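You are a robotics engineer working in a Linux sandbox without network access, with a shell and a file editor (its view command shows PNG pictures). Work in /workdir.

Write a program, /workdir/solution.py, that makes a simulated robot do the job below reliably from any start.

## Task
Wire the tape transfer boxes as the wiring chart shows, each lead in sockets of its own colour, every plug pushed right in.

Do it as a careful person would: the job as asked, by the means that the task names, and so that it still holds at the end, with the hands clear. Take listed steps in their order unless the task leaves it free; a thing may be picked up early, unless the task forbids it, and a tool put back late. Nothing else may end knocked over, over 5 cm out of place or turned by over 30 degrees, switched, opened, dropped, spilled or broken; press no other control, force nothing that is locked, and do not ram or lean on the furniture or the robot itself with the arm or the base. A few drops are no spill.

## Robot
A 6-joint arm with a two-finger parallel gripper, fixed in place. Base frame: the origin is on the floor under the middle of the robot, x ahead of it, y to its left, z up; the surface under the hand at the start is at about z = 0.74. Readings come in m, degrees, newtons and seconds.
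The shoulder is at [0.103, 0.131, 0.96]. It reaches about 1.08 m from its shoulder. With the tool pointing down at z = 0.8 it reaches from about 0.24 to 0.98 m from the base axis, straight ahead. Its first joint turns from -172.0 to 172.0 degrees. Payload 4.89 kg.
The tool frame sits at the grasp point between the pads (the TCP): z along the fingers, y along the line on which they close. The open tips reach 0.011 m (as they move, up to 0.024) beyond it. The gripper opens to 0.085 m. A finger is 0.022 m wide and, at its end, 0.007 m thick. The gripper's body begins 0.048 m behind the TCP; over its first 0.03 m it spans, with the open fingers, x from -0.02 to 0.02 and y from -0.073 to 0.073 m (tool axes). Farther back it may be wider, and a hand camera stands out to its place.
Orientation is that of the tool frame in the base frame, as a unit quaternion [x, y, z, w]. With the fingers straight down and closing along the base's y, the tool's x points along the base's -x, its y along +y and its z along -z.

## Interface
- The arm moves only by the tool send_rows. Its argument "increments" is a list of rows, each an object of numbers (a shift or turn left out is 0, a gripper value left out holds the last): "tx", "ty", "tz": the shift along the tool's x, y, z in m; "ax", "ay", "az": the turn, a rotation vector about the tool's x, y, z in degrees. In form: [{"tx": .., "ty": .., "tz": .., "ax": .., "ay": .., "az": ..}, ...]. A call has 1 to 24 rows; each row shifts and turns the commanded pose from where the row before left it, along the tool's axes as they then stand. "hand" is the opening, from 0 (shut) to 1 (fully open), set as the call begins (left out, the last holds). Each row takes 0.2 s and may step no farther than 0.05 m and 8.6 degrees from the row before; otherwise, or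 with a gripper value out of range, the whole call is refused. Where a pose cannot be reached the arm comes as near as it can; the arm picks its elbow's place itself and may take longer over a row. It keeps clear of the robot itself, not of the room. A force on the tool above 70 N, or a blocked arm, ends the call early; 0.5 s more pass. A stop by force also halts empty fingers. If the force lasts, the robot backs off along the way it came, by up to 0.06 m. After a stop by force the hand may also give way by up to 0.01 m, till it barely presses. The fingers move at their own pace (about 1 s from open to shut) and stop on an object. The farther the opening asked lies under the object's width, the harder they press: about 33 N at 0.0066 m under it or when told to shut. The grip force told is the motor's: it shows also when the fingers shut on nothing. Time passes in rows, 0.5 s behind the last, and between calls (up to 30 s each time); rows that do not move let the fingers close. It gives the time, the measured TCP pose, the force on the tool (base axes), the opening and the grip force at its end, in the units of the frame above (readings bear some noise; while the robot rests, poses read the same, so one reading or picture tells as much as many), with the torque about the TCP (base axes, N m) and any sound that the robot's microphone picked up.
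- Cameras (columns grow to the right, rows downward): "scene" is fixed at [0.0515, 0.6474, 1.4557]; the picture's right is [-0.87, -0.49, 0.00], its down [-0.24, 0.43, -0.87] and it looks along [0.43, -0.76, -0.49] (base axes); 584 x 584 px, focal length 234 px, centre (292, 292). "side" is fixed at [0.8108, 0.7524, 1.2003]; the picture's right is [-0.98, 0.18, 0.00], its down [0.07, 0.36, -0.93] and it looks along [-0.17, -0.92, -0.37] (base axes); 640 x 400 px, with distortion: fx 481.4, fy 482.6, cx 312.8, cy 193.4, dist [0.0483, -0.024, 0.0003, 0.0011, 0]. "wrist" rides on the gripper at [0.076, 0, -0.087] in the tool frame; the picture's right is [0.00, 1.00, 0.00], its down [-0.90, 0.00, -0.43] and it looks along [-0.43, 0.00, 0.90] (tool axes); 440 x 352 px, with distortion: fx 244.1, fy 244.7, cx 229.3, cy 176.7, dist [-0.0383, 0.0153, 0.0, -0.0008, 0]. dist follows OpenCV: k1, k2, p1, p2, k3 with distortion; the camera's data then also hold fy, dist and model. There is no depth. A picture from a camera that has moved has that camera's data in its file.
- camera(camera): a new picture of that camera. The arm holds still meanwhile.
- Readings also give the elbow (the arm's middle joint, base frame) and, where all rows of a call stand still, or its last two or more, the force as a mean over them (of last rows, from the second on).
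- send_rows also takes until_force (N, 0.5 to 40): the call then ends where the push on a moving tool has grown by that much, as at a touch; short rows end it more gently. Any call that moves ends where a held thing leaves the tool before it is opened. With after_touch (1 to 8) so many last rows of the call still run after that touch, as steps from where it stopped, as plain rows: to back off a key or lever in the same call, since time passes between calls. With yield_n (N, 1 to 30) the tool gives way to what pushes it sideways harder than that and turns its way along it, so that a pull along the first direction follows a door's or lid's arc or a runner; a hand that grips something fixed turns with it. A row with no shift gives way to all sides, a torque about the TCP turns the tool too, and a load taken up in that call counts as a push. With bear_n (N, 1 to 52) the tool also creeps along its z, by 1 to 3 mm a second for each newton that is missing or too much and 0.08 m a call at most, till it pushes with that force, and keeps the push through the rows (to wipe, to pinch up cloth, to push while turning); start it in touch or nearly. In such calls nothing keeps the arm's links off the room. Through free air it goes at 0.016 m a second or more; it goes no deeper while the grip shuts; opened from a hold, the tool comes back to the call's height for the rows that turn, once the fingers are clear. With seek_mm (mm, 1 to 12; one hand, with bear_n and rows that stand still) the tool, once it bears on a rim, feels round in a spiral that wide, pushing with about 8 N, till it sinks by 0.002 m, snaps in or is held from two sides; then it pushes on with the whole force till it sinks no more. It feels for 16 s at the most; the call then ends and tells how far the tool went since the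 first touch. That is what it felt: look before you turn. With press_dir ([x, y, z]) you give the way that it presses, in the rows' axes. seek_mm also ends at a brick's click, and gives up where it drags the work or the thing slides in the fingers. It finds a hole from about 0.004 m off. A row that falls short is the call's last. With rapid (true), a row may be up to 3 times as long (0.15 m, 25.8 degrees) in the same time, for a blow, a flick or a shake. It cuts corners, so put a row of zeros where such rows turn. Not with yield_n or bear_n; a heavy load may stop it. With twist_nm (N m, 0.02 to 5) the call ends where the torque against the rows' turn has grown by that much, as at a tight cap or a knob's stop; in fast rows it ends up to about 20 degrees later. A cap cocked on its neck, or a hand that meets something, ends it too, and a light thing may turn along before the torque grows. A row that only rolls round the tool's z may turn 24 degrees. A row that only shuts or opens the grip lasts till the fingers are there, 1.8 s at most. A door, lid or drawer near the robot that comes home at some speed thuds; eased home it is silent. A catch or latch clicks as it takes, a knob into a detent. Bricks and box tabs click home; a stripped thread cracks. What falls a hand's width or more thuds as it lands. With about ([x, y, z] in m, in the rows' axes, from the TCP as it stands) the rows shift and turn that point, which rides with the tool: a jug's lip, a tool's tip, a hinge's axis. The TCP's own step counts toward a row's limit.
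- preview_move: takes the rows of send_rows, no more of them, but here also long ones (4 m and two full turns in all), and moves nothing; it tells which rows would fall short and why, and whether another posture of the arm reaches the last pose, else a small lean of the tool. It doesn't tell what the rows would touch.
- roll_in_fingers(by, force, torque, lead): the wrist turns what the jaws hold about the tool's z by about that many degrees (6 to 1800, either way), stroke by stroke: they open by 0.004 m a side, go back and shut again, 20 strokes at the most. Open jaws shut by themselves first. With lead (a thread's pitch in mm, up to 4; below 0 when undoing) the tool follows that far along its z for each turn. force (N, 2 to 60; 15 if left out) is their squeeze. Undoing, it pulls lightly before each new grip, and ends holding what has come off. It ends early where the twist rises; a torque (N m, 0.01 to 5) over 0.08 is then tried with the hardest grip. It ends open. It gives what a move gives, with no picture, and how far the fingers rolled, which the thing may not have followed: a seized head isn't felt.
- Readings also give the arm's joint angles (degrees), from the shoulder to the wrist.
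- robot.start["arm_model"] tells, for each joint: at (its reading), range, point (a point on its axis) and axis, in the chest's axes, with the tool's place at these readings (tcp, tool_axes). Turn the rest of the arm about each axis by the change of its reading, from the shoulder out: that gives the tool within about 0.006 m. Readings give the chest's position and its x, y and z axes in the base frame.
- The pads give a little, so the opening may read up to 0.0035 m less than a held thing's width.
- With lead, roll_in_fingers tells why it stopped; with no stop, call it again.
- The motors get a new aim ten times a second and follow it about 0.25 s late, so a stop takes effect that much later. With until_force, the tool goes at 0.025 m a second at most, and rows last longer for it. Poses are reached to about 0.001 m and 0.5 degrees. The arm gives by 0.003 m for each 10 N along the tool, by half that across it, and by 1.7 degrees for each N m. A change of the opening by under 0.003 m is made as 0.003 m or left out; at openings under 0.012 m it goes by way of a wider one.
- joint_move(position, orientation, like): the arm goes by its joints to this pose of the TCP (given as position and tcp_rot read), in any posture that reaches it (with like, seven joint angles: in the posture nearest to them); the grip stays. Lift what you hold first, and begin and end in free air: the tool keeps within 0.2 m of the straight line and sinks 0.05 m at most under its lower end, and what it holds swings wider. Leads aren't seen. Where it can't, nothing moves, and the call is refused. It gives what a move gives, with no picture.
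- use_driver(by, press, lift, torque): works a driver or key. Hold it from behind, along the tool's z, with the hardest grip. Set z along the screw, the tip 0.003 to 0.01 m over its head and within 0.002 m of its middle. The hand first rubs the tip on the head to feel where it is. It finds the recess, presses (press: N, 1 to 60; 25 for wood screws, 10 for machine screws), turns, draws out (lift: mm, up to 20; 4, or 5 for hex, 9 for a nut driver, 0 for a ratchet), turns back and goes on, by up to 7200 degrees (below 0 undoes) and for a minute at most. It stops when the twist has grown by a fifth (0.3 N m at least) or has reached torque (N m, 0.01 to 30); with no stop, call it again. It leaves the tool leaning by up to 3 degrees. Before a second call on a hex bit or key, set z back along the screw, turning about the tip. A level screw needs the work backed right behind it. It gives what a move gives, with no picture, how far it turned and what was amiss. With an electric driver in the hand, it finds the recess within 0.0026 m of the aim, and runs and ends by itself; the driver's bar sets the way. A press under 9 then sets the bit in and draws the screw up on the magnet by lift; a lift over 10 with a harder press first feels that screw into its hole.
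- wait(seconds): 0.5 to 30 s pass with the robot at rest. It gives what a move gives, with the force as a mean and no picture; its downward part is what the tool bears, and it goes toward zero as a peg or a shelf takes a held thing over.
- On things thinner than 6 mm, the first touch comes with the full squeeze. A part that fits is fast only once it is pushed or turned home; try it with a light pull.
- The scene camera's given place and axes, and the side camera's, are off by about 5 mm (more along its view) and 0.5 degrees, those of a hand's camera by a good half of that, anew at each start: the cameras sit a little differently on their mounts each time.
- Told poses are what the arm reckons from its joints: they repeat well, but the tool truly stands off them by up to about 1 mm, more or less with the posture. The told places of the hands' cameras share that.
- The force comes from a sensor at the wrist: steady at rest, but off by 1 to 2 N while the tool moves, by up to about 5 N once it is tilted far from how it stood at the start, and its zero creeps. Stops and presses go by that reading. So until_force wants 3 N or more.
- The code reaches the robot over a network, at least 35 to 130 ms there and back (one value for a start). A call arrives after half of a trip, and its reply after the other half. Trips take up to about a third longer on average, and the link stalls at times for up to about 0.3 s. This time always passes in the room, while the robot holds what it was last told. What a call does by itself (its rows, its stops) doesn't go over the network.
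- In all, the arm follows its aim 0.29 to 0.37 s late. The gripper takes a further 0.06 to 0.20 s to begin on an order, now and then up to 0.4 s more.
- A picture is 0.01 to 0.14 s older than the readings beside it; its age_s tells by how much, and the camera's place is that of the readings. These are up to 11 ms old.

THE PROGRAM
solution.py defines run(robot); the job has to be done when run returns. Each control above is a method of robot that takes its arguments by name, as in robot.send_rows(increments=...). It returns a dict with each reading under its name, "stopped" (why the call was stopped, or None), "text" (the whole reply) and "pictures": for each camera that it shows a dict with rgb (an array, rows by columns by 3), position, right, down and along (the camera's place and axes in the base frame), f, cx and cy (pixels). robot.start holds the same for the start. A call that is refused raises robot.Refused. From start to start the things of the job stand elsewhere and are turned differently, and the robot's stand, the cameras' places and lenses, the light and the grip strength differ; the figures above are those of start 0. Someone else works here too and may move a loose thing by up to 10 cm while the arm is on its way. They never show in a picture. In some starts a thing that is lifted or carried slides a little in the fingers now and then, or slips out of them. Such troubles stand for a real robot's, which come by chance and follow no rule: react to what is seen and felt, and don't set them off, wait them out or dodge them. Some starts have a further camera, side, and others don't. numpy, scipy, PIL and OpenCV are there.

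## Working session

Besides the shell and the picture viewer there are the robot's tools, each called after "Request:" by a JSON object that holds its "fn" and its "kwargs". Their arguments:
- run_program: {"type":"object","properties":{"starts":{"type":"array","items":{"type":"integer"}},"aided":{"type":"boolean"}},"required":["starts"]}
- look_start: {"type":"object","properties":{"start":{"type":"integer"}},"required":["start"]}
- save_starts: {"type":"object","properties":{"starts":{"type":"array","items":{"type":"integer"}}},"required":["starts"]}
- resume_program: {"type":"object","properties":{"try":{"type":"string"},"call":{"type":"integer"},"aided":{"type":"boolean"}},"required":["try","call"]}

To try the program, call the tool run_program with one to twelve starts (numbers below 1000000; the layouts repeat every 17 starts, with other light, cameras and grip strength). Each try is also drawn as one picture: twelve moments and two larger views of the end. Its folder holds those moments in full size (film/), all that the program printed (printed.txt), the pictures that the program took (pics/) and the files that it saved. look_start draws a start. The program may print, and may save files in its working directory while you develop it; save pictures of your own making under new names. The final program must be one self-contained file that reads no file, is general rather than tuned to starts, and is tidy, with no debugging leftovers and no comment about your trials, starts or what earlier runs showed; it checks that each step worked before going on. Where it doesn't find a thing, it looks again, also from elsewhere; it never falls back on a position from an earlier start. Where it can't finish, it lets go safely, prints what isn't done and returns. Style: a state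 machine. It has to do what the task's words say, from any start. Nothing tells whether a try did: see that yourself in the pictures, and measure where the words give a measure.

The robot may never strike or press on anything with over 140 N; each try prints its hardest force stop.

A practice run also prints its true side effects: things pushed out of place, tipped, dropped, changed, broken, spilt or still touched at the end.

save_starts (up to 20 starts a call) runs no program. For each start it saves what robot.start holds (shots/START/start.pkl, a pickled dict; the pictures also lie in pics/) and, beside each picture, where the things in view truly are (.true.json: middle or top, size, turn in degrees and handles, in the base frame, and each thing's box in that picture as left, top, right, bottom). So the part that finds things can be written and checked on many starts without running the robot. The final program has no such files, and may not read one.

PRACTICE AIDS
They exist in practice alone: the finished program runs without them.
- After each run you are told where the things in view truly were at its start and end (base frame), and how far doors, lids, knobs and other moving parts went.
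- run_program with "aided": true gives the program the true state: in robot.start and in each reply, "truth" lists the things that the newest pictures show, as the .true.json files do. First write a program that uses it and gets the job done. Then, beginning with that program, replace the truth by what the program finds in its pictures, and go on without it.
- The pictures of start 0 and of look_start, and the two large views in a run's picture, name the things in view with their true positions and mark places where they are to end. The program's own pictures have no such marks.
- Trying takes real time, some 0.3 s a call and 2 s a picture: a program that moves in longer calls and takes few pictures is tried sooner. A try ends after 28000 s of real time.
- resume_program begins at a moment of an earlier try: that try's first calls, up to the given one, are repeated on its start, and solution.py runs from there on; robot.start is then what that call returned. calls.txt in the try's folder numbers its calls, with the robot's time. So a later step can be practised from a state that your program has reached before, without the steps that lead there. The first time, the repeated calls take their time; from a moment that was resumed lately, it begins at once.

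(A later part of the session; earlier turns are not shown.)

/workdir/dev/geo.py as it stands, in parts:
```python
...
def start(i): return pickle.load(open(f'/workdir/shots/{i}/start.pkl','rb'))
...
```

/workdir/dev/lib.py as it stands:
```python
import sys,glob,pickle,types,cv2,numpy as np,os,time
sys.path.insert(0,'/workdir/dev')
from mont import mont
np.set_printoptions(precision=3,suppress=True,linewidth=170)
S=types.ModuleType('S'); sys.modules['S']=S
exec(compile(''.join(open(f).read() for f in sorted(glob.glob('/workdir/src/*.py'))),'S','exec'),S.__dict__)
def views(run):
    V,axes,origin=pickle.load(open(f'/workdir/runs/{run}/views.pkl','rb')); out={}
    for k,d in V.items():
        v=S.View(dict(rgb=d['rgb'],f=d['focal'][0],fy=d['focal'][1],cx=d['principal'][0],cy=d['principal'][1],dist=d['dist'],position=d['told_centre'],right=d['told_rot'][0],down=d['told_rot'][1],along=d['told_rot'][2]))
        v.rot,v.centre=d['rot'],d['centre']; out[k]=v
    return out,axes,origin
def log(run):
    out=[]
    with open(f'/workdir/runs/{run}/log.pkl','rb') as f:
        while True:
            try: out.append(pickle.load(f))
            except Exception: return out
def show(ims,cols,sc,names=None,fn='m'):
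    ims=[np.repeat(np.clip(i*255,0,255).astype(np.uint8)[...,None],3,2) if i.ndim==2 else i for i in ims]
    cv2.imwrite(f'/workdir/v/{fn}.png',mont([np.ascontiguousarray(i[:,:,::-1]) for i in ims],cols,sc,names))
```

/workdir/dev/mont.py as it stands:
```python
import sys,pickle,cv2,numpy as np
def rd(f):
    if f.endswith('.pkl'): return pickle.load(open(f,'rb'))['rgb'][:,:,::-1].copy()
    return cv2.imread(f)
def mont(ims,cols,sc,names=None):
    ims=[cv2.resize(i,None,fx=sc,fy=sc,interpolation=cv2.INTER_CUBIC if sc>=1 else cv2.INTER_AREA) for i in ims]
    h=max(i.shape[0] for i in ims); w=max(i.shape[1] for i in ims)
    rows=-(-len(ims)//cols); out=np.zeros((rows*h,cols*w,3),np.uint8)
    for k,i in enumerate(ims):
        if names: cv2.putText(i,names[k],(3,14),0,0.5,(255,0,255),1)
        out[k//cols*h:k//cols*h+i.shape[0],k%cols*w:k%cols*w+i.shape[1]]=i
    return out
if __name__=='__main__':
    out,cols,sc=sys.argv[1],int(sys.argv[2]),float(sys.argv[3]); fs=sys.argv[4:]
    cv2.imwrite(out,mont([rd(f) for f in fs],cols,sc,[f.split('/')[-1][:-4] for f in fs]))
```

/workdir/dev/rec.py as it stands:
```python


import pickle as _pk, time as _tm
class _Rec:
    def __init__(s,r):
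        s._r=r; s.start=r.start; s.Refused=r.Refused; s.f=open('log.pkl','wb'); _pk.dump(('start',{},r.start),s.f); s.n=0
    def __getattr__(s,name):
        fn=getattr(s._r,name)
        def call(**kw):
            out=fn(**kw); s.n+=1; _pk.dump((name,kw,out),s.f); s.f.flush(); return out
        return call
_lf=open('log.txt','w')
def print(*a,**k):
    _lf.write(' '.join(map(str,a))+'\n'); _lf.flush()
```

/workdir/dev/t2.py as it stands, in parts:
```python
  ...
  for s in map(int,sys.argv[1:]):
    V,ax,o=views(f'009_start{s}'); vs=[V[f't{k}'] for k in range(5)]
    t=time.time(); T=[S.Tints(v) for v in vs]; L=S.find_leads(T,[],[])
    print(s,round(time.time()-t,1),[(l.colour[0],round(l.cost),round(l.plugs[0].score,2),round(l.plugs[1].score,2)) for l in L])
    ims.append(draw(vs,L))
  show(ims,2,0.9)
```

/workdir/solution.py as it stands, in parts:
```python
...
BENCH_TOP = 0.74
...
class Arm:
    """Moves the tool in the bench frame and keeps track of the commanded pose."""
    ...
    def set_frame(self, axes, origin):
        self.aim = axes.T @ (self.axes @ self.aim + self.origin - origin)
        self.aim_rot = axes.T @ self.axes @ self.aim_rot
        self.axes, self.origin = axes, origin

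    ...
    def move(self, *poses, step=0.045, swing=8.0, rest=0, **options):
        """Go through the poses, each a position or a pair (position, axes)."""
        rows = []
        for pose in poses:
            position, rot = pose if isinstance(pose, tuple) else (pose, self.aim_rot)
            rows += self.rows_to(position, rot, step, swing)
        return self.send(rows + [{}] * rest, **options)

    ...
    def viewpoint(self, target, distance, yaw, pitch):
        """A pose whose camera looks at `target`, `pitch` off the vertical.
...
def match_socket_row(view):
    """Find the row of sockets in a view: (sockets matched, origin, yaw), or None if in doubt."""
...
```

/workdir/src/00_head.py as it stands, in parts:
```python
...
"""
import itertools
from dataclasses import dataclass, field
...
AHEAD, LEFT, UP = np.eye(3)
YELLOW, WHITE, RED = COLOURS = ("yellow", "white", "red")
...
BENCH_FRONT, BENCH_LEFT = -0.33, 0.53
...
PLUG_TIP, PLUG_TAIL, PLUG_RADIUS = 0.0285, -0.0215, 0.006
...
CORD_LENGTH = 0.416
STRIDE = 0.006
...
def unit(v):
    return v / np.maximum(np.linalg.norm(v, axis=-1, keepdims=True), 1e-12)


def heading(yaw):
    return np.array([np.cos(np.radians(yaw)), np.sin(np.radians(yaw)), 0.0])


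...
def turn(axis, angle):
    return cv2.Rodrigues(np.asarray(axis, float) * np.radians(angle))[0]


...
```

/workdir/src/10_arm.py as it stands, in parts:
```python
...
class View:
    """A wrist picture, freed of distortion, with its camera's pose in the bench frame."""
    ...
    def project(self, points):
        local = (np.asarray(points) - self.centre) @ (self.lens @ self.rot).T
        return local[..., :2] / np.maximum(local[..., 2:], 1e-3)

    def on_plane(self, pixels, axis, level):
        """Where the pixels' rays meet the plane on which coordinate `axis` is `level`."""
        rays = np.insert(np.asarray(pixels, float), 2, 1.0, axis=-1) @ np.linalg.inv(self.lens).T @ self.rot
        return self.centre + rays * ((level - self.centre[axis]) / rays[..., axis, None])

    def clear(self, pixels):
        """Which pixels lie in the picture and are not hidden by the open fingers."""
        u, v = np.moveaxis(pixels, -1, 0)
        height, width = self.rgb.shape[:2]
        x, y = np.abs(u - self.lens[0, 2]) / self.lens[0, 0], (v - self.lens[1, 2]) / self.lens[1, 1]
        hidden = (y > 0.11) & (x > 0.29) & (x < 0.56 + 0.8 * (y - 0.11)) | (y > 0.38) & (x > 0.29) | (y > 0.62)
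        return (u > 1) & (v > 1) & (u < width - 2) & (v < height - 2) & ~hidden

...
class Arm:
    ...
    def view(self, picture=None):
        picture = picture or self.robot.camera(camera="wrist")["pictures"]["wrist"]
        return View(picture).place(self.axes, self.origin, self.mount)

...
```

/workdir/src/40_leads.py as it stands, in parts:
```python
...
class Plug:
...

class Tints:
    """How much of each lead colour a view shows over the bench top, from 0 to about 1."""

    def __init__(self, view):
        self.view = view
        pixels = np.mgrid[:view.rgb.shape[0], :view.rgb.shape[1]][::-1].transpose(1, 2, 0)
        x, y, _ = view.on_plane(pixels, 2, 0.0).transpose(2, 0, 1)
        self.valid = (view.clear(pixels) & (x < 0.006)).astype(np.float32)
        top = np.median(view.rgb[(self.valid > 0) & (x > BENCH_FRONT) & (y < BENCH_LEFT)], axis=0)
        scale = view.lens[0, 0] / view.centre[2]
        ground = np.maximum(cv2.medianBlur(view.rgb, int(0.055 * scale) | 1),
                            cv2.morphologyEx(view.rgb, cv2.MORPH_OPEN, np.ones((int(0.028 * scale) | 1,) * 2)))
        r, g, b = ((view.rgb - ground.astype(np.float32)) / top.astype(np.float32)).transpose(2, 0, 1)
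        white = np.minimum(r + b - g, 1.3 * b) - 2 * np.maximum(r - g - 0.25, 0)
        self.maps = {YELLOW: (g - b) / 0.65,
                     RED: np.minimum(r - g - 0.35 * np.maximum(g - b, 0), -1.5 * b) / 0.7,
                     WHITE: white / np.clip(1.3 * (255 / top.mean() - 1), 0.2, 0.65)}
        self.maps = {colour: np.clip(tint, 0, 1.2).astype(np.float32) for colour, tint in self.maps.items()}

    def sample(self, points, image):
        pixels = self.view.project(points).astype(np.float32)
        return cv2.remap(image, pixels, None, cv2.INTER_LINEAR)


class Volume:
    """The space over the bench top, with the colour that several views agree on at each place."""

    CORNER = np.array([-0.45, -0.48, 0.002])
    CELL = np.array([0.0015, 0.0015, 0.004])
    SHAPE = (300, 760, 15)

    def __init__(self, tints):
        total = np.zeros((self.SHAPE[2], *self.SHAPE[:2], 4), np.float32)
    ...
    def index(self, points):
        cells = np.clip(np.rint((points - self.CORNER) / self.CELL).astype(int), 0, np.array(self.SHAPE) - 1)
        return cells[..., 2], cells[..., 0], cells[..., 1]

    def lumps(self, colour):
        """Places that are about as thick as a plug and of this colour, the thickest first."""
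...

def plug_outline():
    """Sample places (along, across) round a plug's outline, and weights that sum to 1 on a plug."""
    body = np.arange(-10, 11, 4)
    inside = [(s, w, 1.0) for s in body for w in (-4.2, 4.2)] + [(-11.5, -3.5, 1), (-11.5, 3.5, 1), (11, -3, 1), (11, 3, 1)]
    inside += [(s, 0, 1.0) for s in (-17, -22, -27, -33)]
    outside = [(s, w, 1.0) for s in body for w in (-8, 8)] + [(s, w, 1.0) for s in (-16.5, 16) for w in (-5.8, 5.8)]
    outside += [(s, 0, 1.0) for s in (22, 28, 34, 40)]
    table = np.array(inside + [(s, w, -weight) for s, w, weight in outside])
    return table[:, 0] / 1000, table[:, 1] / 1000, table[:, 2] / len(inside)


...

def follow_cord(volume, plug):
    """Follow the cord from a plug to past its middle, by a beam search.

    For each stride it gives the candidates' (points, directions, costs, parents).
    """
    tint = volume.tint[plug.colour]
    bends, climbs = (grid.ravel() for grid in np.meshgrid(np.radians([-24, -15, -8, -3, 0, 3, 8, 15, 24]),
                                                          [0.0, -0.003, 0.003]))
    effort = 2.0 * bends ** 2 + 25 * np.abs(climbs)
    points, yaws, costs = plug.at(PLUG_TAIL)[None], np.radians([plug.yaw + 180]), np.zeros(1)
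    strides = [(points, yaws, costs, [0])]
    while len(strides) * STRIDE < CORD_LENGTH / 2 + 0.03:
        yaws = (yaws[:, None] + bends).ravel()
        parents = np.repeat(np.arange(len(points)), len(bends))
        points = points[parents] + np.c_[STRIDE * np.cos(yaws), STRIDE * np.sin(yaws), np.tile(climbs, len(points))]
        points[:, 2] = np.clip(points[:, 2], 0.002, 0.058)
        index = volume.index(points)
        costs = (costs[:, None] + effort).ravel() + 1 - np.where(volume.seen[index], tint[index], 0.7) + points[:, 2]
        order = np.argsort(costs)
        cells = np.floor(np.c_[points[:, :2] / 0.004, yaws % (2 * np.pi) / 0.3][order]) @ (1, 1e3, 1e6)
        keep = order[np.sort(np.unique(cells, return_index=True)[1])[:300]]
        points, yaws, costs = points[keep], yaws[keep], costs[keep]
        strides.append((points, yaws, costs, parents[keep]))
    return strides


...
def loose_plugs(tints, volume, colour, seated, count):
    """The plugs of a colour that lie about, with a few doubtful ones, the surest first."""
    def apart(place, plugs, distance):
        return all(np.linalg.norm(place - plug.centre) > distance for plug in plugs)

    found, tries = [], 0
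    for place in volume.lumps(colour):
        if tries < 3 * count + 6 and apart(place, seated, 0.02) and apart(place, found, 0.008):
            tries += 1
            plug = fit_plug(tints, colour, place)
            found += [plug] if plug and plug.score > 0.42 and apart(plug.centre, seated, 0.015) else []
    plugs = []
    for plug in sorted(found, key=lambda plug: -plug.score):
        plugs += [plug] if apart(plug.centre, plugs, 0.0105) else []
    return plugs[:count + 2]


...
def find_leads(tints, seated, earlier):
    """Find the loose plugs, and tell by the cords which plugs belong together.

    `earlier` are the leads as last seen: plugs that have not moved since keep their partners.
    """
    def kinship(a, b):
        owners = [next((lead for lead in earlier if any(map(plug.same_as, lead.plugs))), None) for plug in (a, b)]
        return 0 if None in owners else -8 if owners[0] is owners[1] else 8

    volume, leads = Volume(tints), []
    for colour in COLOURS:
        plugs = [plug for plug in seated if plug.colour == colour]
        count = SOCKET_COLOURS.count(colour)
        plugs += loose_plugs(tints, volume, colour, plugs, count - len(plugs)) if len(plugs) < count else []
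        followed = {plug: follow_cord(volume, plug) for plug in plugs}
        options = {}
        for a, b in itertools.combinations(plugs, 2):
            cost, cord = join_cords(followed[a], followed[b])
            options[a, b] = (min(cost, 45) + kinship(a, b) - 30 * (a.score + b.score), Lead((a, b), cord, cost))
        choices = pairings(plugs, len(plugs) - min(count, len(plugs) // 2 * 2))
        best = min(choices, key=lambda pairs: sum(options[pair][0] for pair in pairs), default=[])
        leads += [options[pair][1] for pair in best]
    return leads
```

View /workdir/v/m.png

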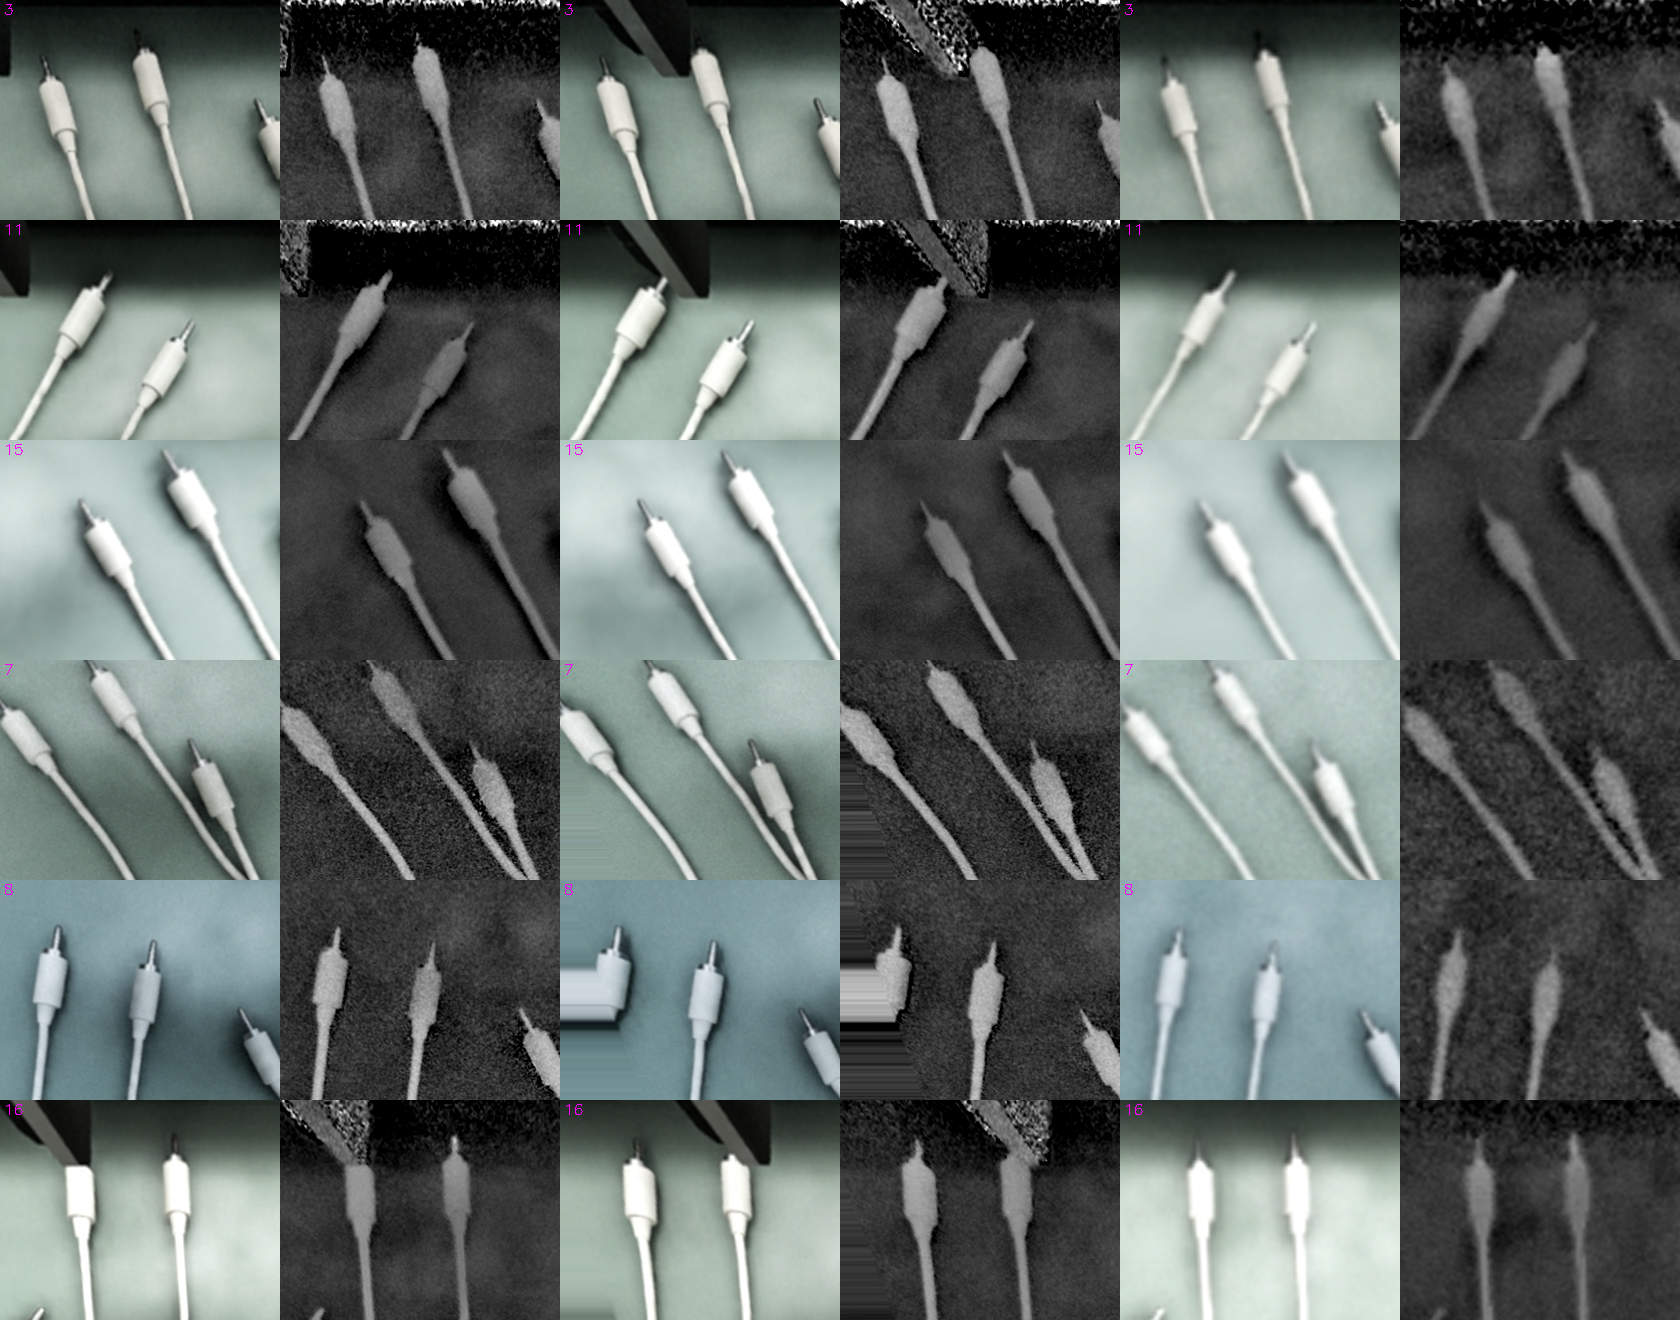

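```bash
cd /workdir; python - <<'E'
s=open('src/40_leads.py').read()
i=s.index("class Tints"); j=s.index("class Volume")
s=s[:i]+'''class Tints:
    """How much of each lead colour a view shows over the bench top, from 0 to about 1."""

    def __init__(self, view):
        def greyness(rgb):
            return (0.7 * rgb[..., 0] + 0.3 * rgb[..., 2] + 20) / (rgb[..., 1] + 20)

        self.view = view
        pixels = np.mgrid[:view.rgb.shape[0], :view.rgb.shape[1]][::-1].transpose(1, 2, 0)
        x, y, _ = view.on_plane(pixels, 2, 0.0).transpose(2, 0, 1)
        self.valid = (view.clear(pixels) & (x < 0.002)).astype(np.float32)
        top = np.median(view.rgb[(self.valid > 0) & (y < BENCH_LEFT)], axis=0).astype(np.float32)
        scale = view.lens[0, 0] / view.centre[2]
        ground = np.maximum(cv2.medianBlur(view.rgb, int(0.055 * scale) | 1),
                            cv2.morphologyEx(view.rgb, cv2.MORPH_OPEN, np.ones((int(0.028 * scale) | 1,) * 2)))
        rgb, ground = view.rgb.astype(np.float32), ground.astype(np.float32)
        r, g, b = ((rgb - ground) / top).transpose(2, 0, 1)
        bright = np.maximum(np.minimum(r + b - g, 1.3 * b), 0)
        yellow = np.maximum(g - b, 0) / 0.65
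        red = np.maximum(r - g - 0.35 * np.abs(g - b) - 0.3 * bright, 0) / 0.7
        plain = np.clip(2 - cv2.dilate(np.maximum(red, yellow), np.ones((5, 5))) / 0.2, 0, 1)
        grey = np.clip(cv2.GaussianBlur(greyness(rgb) - greyness(ground), (0, 0), 0.6), 0, 0.12)
        white = (bright * np.clip(2 - red / 0.2, 0, 1) + 5 * grey * plain) / np.clip(2 * (255 / top.mean() - 1), 0.35, 0.9)
        self.maps = {YELLOW: np.minimum(yellow, 1.1), RED: np.minimum(red, 1.1), WHITE: np.minimum(white, 1.1)}

    def sample(self, points, image):
        return cv2.remap(image, self.view.project(points).astype(np.float32), None, cv2.INTER_LINEAR)


'''+s[j:]
i=s.index("def plug_outline"); j=s.index("def follow_cord")
s=s[:i]+'''@functools.cache
def plug_outline(colour):
    """Places (along, across) on and round a plug, and how much of its colour each should show."""
    along, across = np.mgrid[-36:36.1:0.25, -16:16.1:0.25]
    radius = np.interp(along, [-21.6, -21.5, -13.1, -13, 13, 13.1, 16.5, 16.6, 28.5, 28.6],
                       [2, 2.75, 4, 6, 6, 4.5, 4.5, 1.6, 1.6, 0])
    shade = (np.abs(across) < radius) * np.where(along > 13, 0.45 * (colour == WHITE), 1.0)
    chosen = np.s_[40:-40:8, 24:-24:8]
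    return along[chosen].ravel() / 1000, across[chosen].ravel() / 1000, cv2.GaussianBlur(shade, (0, 0), 4)[chosen].ravel()


def plug_samples(tint, image, poses):
    """What a view shows on and round plugs at these poses (x, y, z, yaw, pitch)."""
    along, across, _ = plug_outline(WHITE)
    yaw, pitch = np.radians(poses[:, 3:].T)
    axes = np.c_[np.cos(yaw) * np.cos(pitch), np.sin(yaw) * np.cos(pitch), np.sin(pitch)]
    sideways = unit(np.cross(axes, poses[:, :3] - tint.view.centre))
    return tint.sample(poses[:, None, :3] + along[:, None] * axes[:, None] + across[:, None] * sideways[:, None], image)


def fit_plug(tints, colour, place, yaws):
    """The plug that best matches the views near `place` and one of `yaws`, or None if they don't show the place."""
    shown = [tint for tint in tints if tint.sample(place + 0.009 * np.array([[AHEAD, -AHEAD, LEFT, -LEFT]]),
                                                   tint.valid).min() > 0.99]
    tints = sorted(shown, key=lambda tint: np.linalg.norm(tint.view.centre - place))[:3]
    if not tints:
        return None
    outline = plug_outline(colour)[2]
    poses = np.array([[*(place + s * heading(yaw)), yaw, 0] for yaw in yaws for s in np.arange(-0.012, 0.013, 0.004)])
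    pose = poses[np.argmax(sum(plug_samples(tint, tint.maps[colour], poses) @ (outline - outline.mean()) for tint in tints))]
    steps = np.diag([0.0005, 0.0005, 0.0008, 1.5, 2.0])
    for _ in range(10):
        resting = (pose[2] - PLUG_RADIUS) / 0.012, pose[4] / 20
        slopes, misses, scores = [steps[[2, 4]] / [[0.012], [20]]], [resting], []
        for tint in tints:
            seen = plug_samples(tint, tint.maps[colour], np.r_[[pose], pose + steps, pose - steps])
            valid = plug_samples(tint, tint.valid, pose[None])[0] > 0.99
            (gain, floor), *_ = np.linalg.lstsq(np.c_[outline, np.ones(len(outline))][valid], seen[0, valid], rcond=None)
            gain = max(gain, 0.3)
            miss = (seen[0] - floor) / gain - outline
            weight = valid / np.hypot(0.3, miss)
            slopes.append(((seen[1:6] - seen[6:]) * weight / (2 * gain)).T)
            misses.append(miss * weight)
            scores.append((1 - np.mean(np.minimum(miss[valid] ** 2, 0.3)) / outline.var()) * min(1, gain / 0.5))
        change = np.linalg.lstsq(np.concatenate(slopes), -np.concatenate(misses), rcond=None)[0]
        pose = pose + steps @ np.clip(1.3 * change, -5, 5)
        if np.abs(change).max() < 0.05:
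            break
    return Plug(colour, pose[:3], turn(UP, pose[3]) @ turn(LEFT, -pose[4]) @ AHEAD, float(np.mean(scores)))


'''+s[j:]
s=s.replace('''def follow_cord(volume, plug):
    """Follow the cord from a plug to past its middle, by a beam search.
''','''def follow_cord(volume, plug, length):
    """Follow the cord from a plug, by a beam search.
''').replace("while len(strides) * STRIDE < CORD_LENGTH / 2 + 0.03:","while len(strides) * STRIDE < length:").replace("follow_cord(volume, plug) for","follow_cord(volume, plug, CORD_LENGTH / 2 + 0.03) for")
i=s.index("    found, tries = [], 0"); j=s.index("    plugs = []\n")
s=s[:i]+'''    def doubt(plug):
        return follow_cord(volume, plug, 0.06)[-1][2].min() - 10 * plug.score

    found, tries = [], 0
    for place in volume.lumps(colour):
        if tries < 3 * count + 8 and apart(place, seated, 0.02) and apart(place, found, 0.008):
            tries += 1
            plug = fit_plug(tints, colour, place, range(0, 360, 15))
            if plug and plug.score > 0.3 and apart(plug.centre, seated, 0.015):
                reverse = fit_plug(tints, colour, plug.centre, [plug.yaw + 180])
                found.append(min(plug, reverse or plug, key=doubt))
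'''+s[j:]
open('src/40_leads.py','w').write(s)
s=open('src/00_head.py').read()
s=s.replace("import itertools","import functools\nimport itertools")
open('src/00_head.py','w').write(s)
E
cd dev; python --version; cat >> t2.py <<'E'
E
sed -i 's/^    ims.append(draw(vs,L))/    ims.append(draw(vs,L)); vol=S.Volume(T); print([np.array([p.score for p in S.loose_plugs(T,vol,c,[],n)])[-4:] for c,n in zip(S.COLOURS,(6,6,4))])/' t2.py; python t2.py 3 7 16 8 11 15
```

```text
Python 3.13.15
3 3.8 [('y', 10, 0.99, 0.98), ('y', 9, 0.98, 0.98), ('y', 9, 0.98, 0.98), ('w', 12, 0.92, 0.9), ('w', 5, 0.9, 0.83), ('w', 9, 0.84, 0.84), ('r', 28, 0.98, 0.98), ('r', 4, 0.98, 0.98)]
[array([0.978, 0.978, 0.466, 0.439]), array([0.842, 0.84 , 0.829, 0.604]), array([0.977, 0.976, 0.409, 0.386])]
7 3.8 [('y', 8, 0.98, 0.98), ('y', 8, 0.98, 0.98), ('y', 17, 0.97, 0.96), ('w', 9, 0.93, 0.91), ('w', 12, 0.92, 0.84), ('w', 9, 0.87, 0.83), ('r', 4, 0.98, 0.97), ('r', 8, 0.97, 0.96)]
[array([0.966, 0.956, 0.457, 0.453]), array([0.837, 0.835, 0.606, 0.605]), array([0.969, 0.963, 0.671, 0.507])]
16 3.9 [('y', 14, 0.98, 0.98), ('y', 13, 0.97, 0.97), ('y', 5, 0.97, 0.97), ('w', 11, 0.94, 0.94), ('w', 16, 0.94, 0.83), ('w', 7, 0.92, 0.89), ('r', 4, 0.97, 0.96), ('r', 9, 0.97, 0.97)]
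[array([0.968, 0.966, 0.497, 0.368]), array([0.89 , 0.833, 0.679, 0.674]), array([0.967, 0.957, 0.929, 0.301])]
8 3.8 [('y', 10, 0.98, 0.96), ('y', 9, 0.98, 0.97), ('y', 4, 0.98, 0.97), ('w', 10, 0.92, 0.92), ('w', 6, 0.92, 0.92), ('w', 11, 0.91, 0.88), ('r', 20, 0.98, 0.97), ('r', 11, 0.97, 0.97)]
[array([0.966, 0.959, 0.453, 0.384]), array([0.906, 0.881, 0.569, 0.559]), array([0.966, 0.966, 0.56 , 0.529])]
11 3.8 [('y', 15, 0.98, 0.97), ('y', 4, 0.98, 0.97), ('y', 5, 0.97, 0.97), ('w', 17, 0.95, 0.88), ('w', 124, 0.92, 0.86), ('w', 12, 0.91, 0.84), ('r', 4, 0.98, 0.98), ('r', 9, 0.97, 0.97)]
[array([0.972, 0.969, 0.683, 0.377]), array([0.865, 0.836, 0.668, 0.664]), array([0.972, 0.969, 0.505, 0.377])]
15 3.9 [('y', 9, 0.97, 0.97), ('y', 6, 0.96, 0.96), ('y', 10, 0.95, 0.94), ('w', 16, 0.94, 0.93), ('w', 17, 0.93, 0.92), ('w', 22, 0.9, 0.87), ('r', 10, 0.97, 0.97), ('r', 11, 0.96, 0.95)]
[array([0.952, 0.938, 0.333, 0.314]), array([0.903, 0.868, 0.633, 0.607]), array([0.957, 0.952, 0.503, 0.405])]
```

View /workdir/v/m.png

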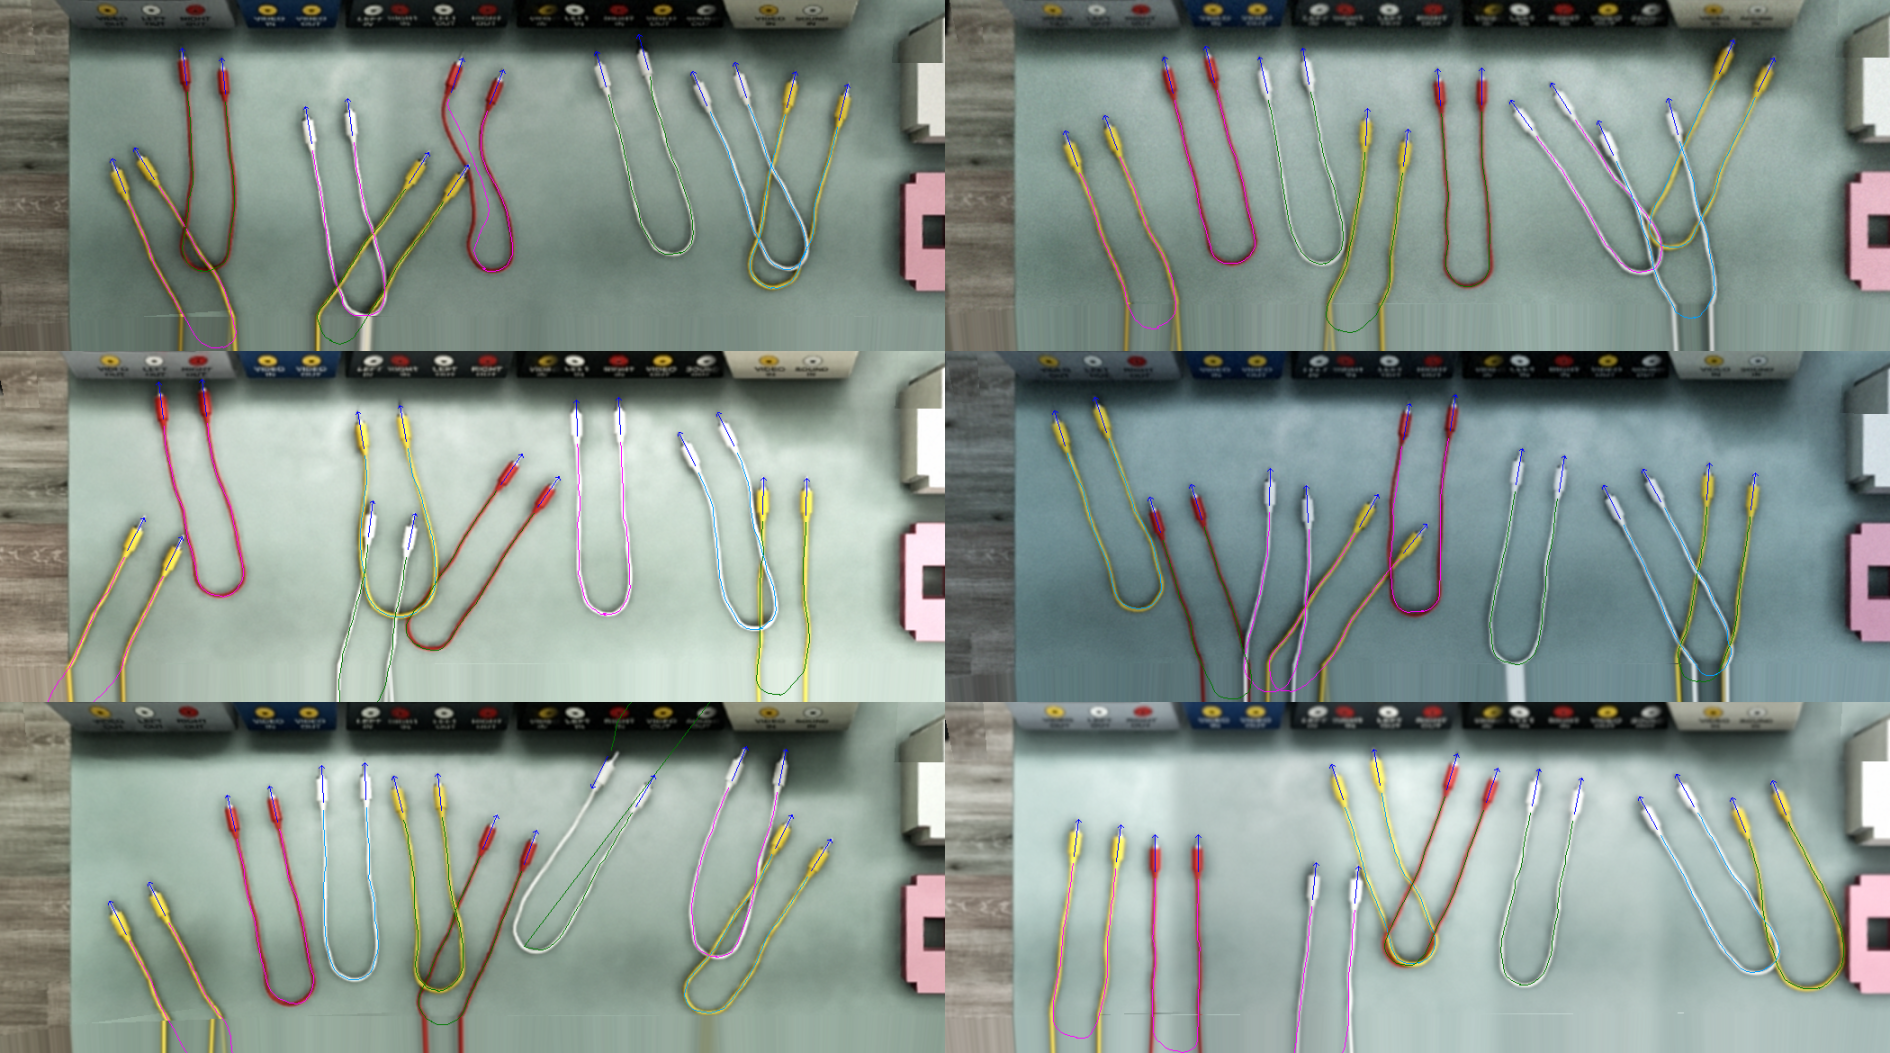

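```bash
cd /workdir/dev; cat > t3.py <<'E'
from lib import *
for s,c in ((3,'red'),(8,'red'),(7,'yellow')):
    V,ax,o=views(f'009_start{s}'); vs=[V[f't{k}'] for k in range(5)]
    T=[S.Tints(v) for v in vs]; L=S.find_leads(T,[],[]); vol=S.Volume(T)
    l=max([l for l in L if l.colour==c],key=lambda l:l.cost)
    for p in l.plugs: print(p.centre*1000,p.yaw,p.pitch)
    print(np.round(l.cord[:,2]*1000).astype(int)); print(np.round(vol.tint[c][vol.index(l.cord)]*9).astype(int))
    if s==3:
        for t in T: print(np.round(t.sample(l.cord[None],t.maps[c]*t.valid+0.1*(t.valid-1))[0]*9).astype(int))
E
python t3.py
```

```text
[-60.353  94.959  22.719] -19.721192269647062 -10.746994375907107
[-73.094  51.079   7.522] -21.130378731956817 1.0060389019448963
[27 27 24 24 27 27 27 30 33 33 30 30 27 27 24 24 27 27 30 30 33 33 33 33 33 33 30 30 27 24 24 24 24 24 24  7  7  7  7  7  7  7  7  7  7  7  7  7  7  7  7  7  7  7  7  7
  7  7  7  7  7  7  7  7  7  7  7  7  7  7  7]
[3 2 2 3 3 3 3 3 5 6 6 6 6 6 5 6 6 6 6 6 6 6 6 4 3 3 3 3 2 3 1 2 3 5 5 9 8 8 9 9 9 8 8 8 8 8 8 8 8 8 9 8 8 8 8 8 8 8 8 8 8 8 8 8 9 9 9 9 9 9 9]
[0 0 0 0 0 0 0 0 0 0 0 0 0 0 0 0 0 0 0 0 0 0 0 0 0 0 0 0 0 0 0 0 0 0 0 0 0 0 0 0 0 0 0 0 0 0 0 0 0 0 0 0 0 0 0 0 0 0 0 0 0 0 0 0 0 0 0 0 0 0 0]
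[ 0  0  1  8  8  7  7  8  9 10  8  8  8  6  4  8  8  8  8  7  8  6  6  8 10  8  8  5  4  2  0  0  0  0  0  6  5  6  8  8  8  6  7  6  5  5  5  5  4  5  6  5  6  7  6  7
  6  4  3  4  4  5  5  4  6  7  7  5  7  9 10]
[10  6  0  0  0  0  0  0  0  0  0  0  0  0  0  0  0  0  0  0  0  0  0  0  0  0  0  0  0  0  2  6  7  7  3  7  6  6  7  8  8  7  7  7  9  8  7  7  8  8  8  7  8  8  7  8
  9  8  6  7  7  7  8  8  8  8  7  8  8  8  8]
[0 0 0 0 0 0 0 0 3 7 7 4 6 5 7 8 6 7 6 7 7 8 5 0 0 0 0 0 0 0 0 0 0 4 5 9 8 7 7 8 7 6 3 3 4 4 4 5 5 5 5 5 5 4 3 3 4 6 6 6 5 5 5 6 5 5 6 7 7 6 8]
[0 0 0 0 0 0 0 0 0 0 0 0 0 0 0 0 0 0 0 0 0 0 0 0 0 0 0 0 0 0 0 0 0 0 0 0 0 0 0 0 0 0 0 0 0 0 0 0 0 0 0 0 0 0 0 0 0 0 0 0 0 0 0 0 0 0 0 0 0 0 0]
[-45.614  37.294   5.163] -9.354588534828045 -6.561199856263251
[-55.536  88.967  14.948] -10.102390493542783 -9.442527761359942
[ 8  8  8  8  8  8  8  8  8  8  8  8  8  8  8  8  8  8  8  8  8  8  8  8  8  8  8  8  8  8  8  8  8  8  8 15 15 15 15 15 15 15 15 15 15 15 15 15 15 15 15 15 15 15 15 15
 15 15 15 15 15 15 15 15 15 15 15 15 15 15 18]
[9 9 9 9 9 9 8 8 8 8 8 8 8 8 8 9 8 8 8 8 8 8 8 8 8 8 8 8 9 8 8 9 9 9 8 9 9 9 8 7 7 7 6 6 6 7 7 5 6 6 5 5 5 5 4 4 4 4 4 4 4 4 3 4 4 4 4 4 4 5 3]
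[ -39.499 -265.292    7.855] -23.373127968462875 -9.887608054385428
[ -58.995 -308.903    7.465] -25.37513869464589 1.988642209331036
[12 12 12 12 12 12 12 12 12 12 12 12 12 12 12 12 12 12 12 12 12 12 12 12 12 12 12 12 12 12 12 12 12 12 12 10  7  7  7  7  7  7  7  7  7  7  7  7  7  7  7  7  7  7  7  7
  7  7  7  7  7  7  7  7  7  7  7  7  7  7  7]
[6 5 6 7 7 7 6 6 6 6 6 6 6 5 1 3 6 6 6 6 6 6 6 6 6 6 6 6 3 0 6 9 9 9 9 9 9 9 9 9 9 9 9 9 9 1 4 9 9 9 9 9 9 9 9 9 9 9 9 9 9 9 9 9 9 8 9 9 9 9 9]
```

```bash
cd /workdir; python - <<'E'
import glob
s=''.join(open(f).read() for f in sorted(glob.glob('src/*.py')))+open('dev/rec.py').read()+'''
def run(robot):
    robot=_Rec(robot); arm=Arm(robot)
    fit=match_socket_row(arm.view(robot.start['pictures']['wrist']))
    arm.set_frame(turn(UP,fit[2]),np.r_[fit[1],BENCH_TOP])
    for t,d,y,p in [((-0.2,0.1,0),0.2,0,-10),((-0.12,0.1,0),0.38,0,10),((-0.3,0.1,0),0.38,0,0)]:
        arm.move(arm.viewpoint(np.array(t),d,y,p),rest=3,opening=0.024); arm.view()
'''
open('solution.py','w').write(s)
E
```

```text
(no output)
```

Request:
{"fn": "run_program", "kwargs": {"starts": [7,3]}}

```text
start 7: the program ran to its end; ended at 8 s after 6 calls; force stops 0; side effects: none; picture: runs/010_start7/film.png
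truly, at the start (base frame, m): yellow lead middle [0.802, 0.281, 0.742]; yellow plug middle [0.926, 0.252, 0.746], turned -114.0 degrees; yellow plug middle [0.907, 0.208, 0.746], turned -114.0 degrees; white lead middle [0.714, 0.094, 0.742]; white plug middle [0.832, 0.045, 0.746], turned -123.0 degrees; white plug middle [0.805, 0.005, 0.746], turned -123.0 degrees; red lead middle [0.787, 0.162, 0.742]; red plug middle [0.907, 0.118, 0.746], turned -121.0 degrees; red plug middle [0.883, 0.077, 0.746], turned -121.0 degrees; yellow lead middle [0.616, 0.098, 0.742]; yellow plug middle [0.712, 0.004, 0.746], turned -139.0 degrees; yellow plug middle [0.665, -0.011, 0.746], turned -143.0 degrees; white lead middle [0.466, -0.128, 0.744]; white plug middle [0.598, -0.128, 0.746], turned -98.0 degrees; white plug middle [0.58, -0.173, 0.746], turned -101.0 degrees; red lead middle [0.576, -0.017, 0.742]
truly, at the end (base frame, m): yellow lead middle [0.802, 0.281, 0.742]; yellow plug middle [0.926, 0.252, 0.746], turned -114.0 degrees; yellow plug middle [0.907, 0.208, 0.746], turned -114.0 degrees; white lead middle [0.714, 0.094, 0.742]; white plug middle [0.832, 0.045, 0.746], turned -123.0 degrees; white plug middle [0.805, 0.005, 0.746], turned -123.0 degrees; red lead middle [0.787, 0.162, 0.742]; red plug middle [0.907, 0.118, 0.746], turned -121.0 degrees; red plug middle [0.883, 0.077, 0.746], turned -121.0 degrees; yellow lead middle [0.616, 0.098, 0.742]; yellow plug middle [0.712, 0.004, 0.746], turned -139.0 degrees; yellow plug middle [0.665, -0.011, 0.746], turned -143.0 degrees; white lead middle [0.466, -0.128, 0.744]; white plug middle [0.598, -0.128, 0.746], turned -98.0 degrees; white plug middle [0.58, -0.173, 0.746], turned -101.0 degrees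; red lead middle [0.576, -0.017, 0.742]

start 3: the program ran to its end; ended at 8 s after 6 calls; force stops 0; side effects: none; picture: runs/010_start3/film.png
truly, at the start (base frame, m): yellow lead middle [0.786, 0.23, 0.744]; yellow plug middle [0.911, 0.208, 0.746], turned -113.0 degrees; yellow plug middle [0.9, 0.177, 0.746], turned -102.0 degrees; white lead middle [0.685, 0.071, 0.744]; white plug middle [0.801, 0.02, 0.746], turned -124.0 degrees; white plug middle [0.775, -0.019, 0.746], turned -126.0 degrees; red lead middle [0.834, 0.145, 0.743]; red plug middle [0.946, 0.072, 0.746], turned -128.0 degrees; red plug middle [0.907, 0.048, 0.746], turned -130.0 degrees; yellow lead middle [0.639, 0.079, 0.745]; yellow plug middle [0.683, -0.033, 0.746], turned -167.0 degrees; yellow plug middle [0.642, -0.054, 0.746], turned -169.0 degrees; white lead middle [0.492, -0.213, 0.742]; white plug middle [0.613, -0.253, 0.746], turned -119.0 degrees; white plug middle [0.59, -0.295, 0.746], turned -119.0 degrees; red lead middle [0.619, -0.067, 0.742]
truly, at the end (base frame, m): yellow lead middle [0.786, 0.23, 0.744]; yellow plug middle [0.911, 0.208, 0.746], turned -113.0 degrees; yellow plug middle [0.9, 0.177, 0.746], turned -102.0 degrees; white lead middle [0.685, 0.071, 0.744]; white plug middle [0.801, 0.02, 0.746], turned -124.0 degrees; white plug middle [0.775, -0.019, 0.746], turned -126.0 degrees; red lead middle [0.834, 0.145, 0.743]; red plug middle [0.946, 0.072, 0.746], turned -128.0 degrees; red plug middle [0.907, 0.048, 0.746], turned -130.0 degrees; yellow lead middle [0.639, 0.079, 0.745]; yellow plug middle [0.683, -0.033, 0.746], turned -167.0 degrees; yellow plug middle [0.642, -0.054, 0.746], turned -169.0 degrees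; white lead middle [0.492, -0.213, 0.742]; white plug middle [0.613, -0.253, 0.746], turned -119.0 degrees; white plug middle [0.59, -0.295, 0.746], turned -119.0 degrees; red lead middle [0.619, -0.067, 0.742]
```

```bash
cd /workdir/dev; cat > t3.py <<'E'
from lib import *
ims=[]
for s in (7,3):
    for n,kw,out in log(f'010_start{s}'):
        if n=='camera':
            v=S.View(out['pictures']['wrist']); im=np.clip((v.rgb/255.)**0.6*255,0,255).astype(np.uint8)
            for a in np.arange(-0.8,0.9,0.2):
                u=int(v.lens[0,2]+a*v.lens[0,0]); w=int(v.lens[1,2]+a*v.lens[1,1])
                cv2.line(im,(u,0),(u,400),(255,0,255) if abs(a)<.01 else (90,90,255),1); cv2.line(im,(0,w),(500,w),(255,0,255) if abs(a)<.01 else (90,90,255),1)
            ims.append(im)
show(ims,3,1.4)
E
python t3.py
```

```text
(no output)
```

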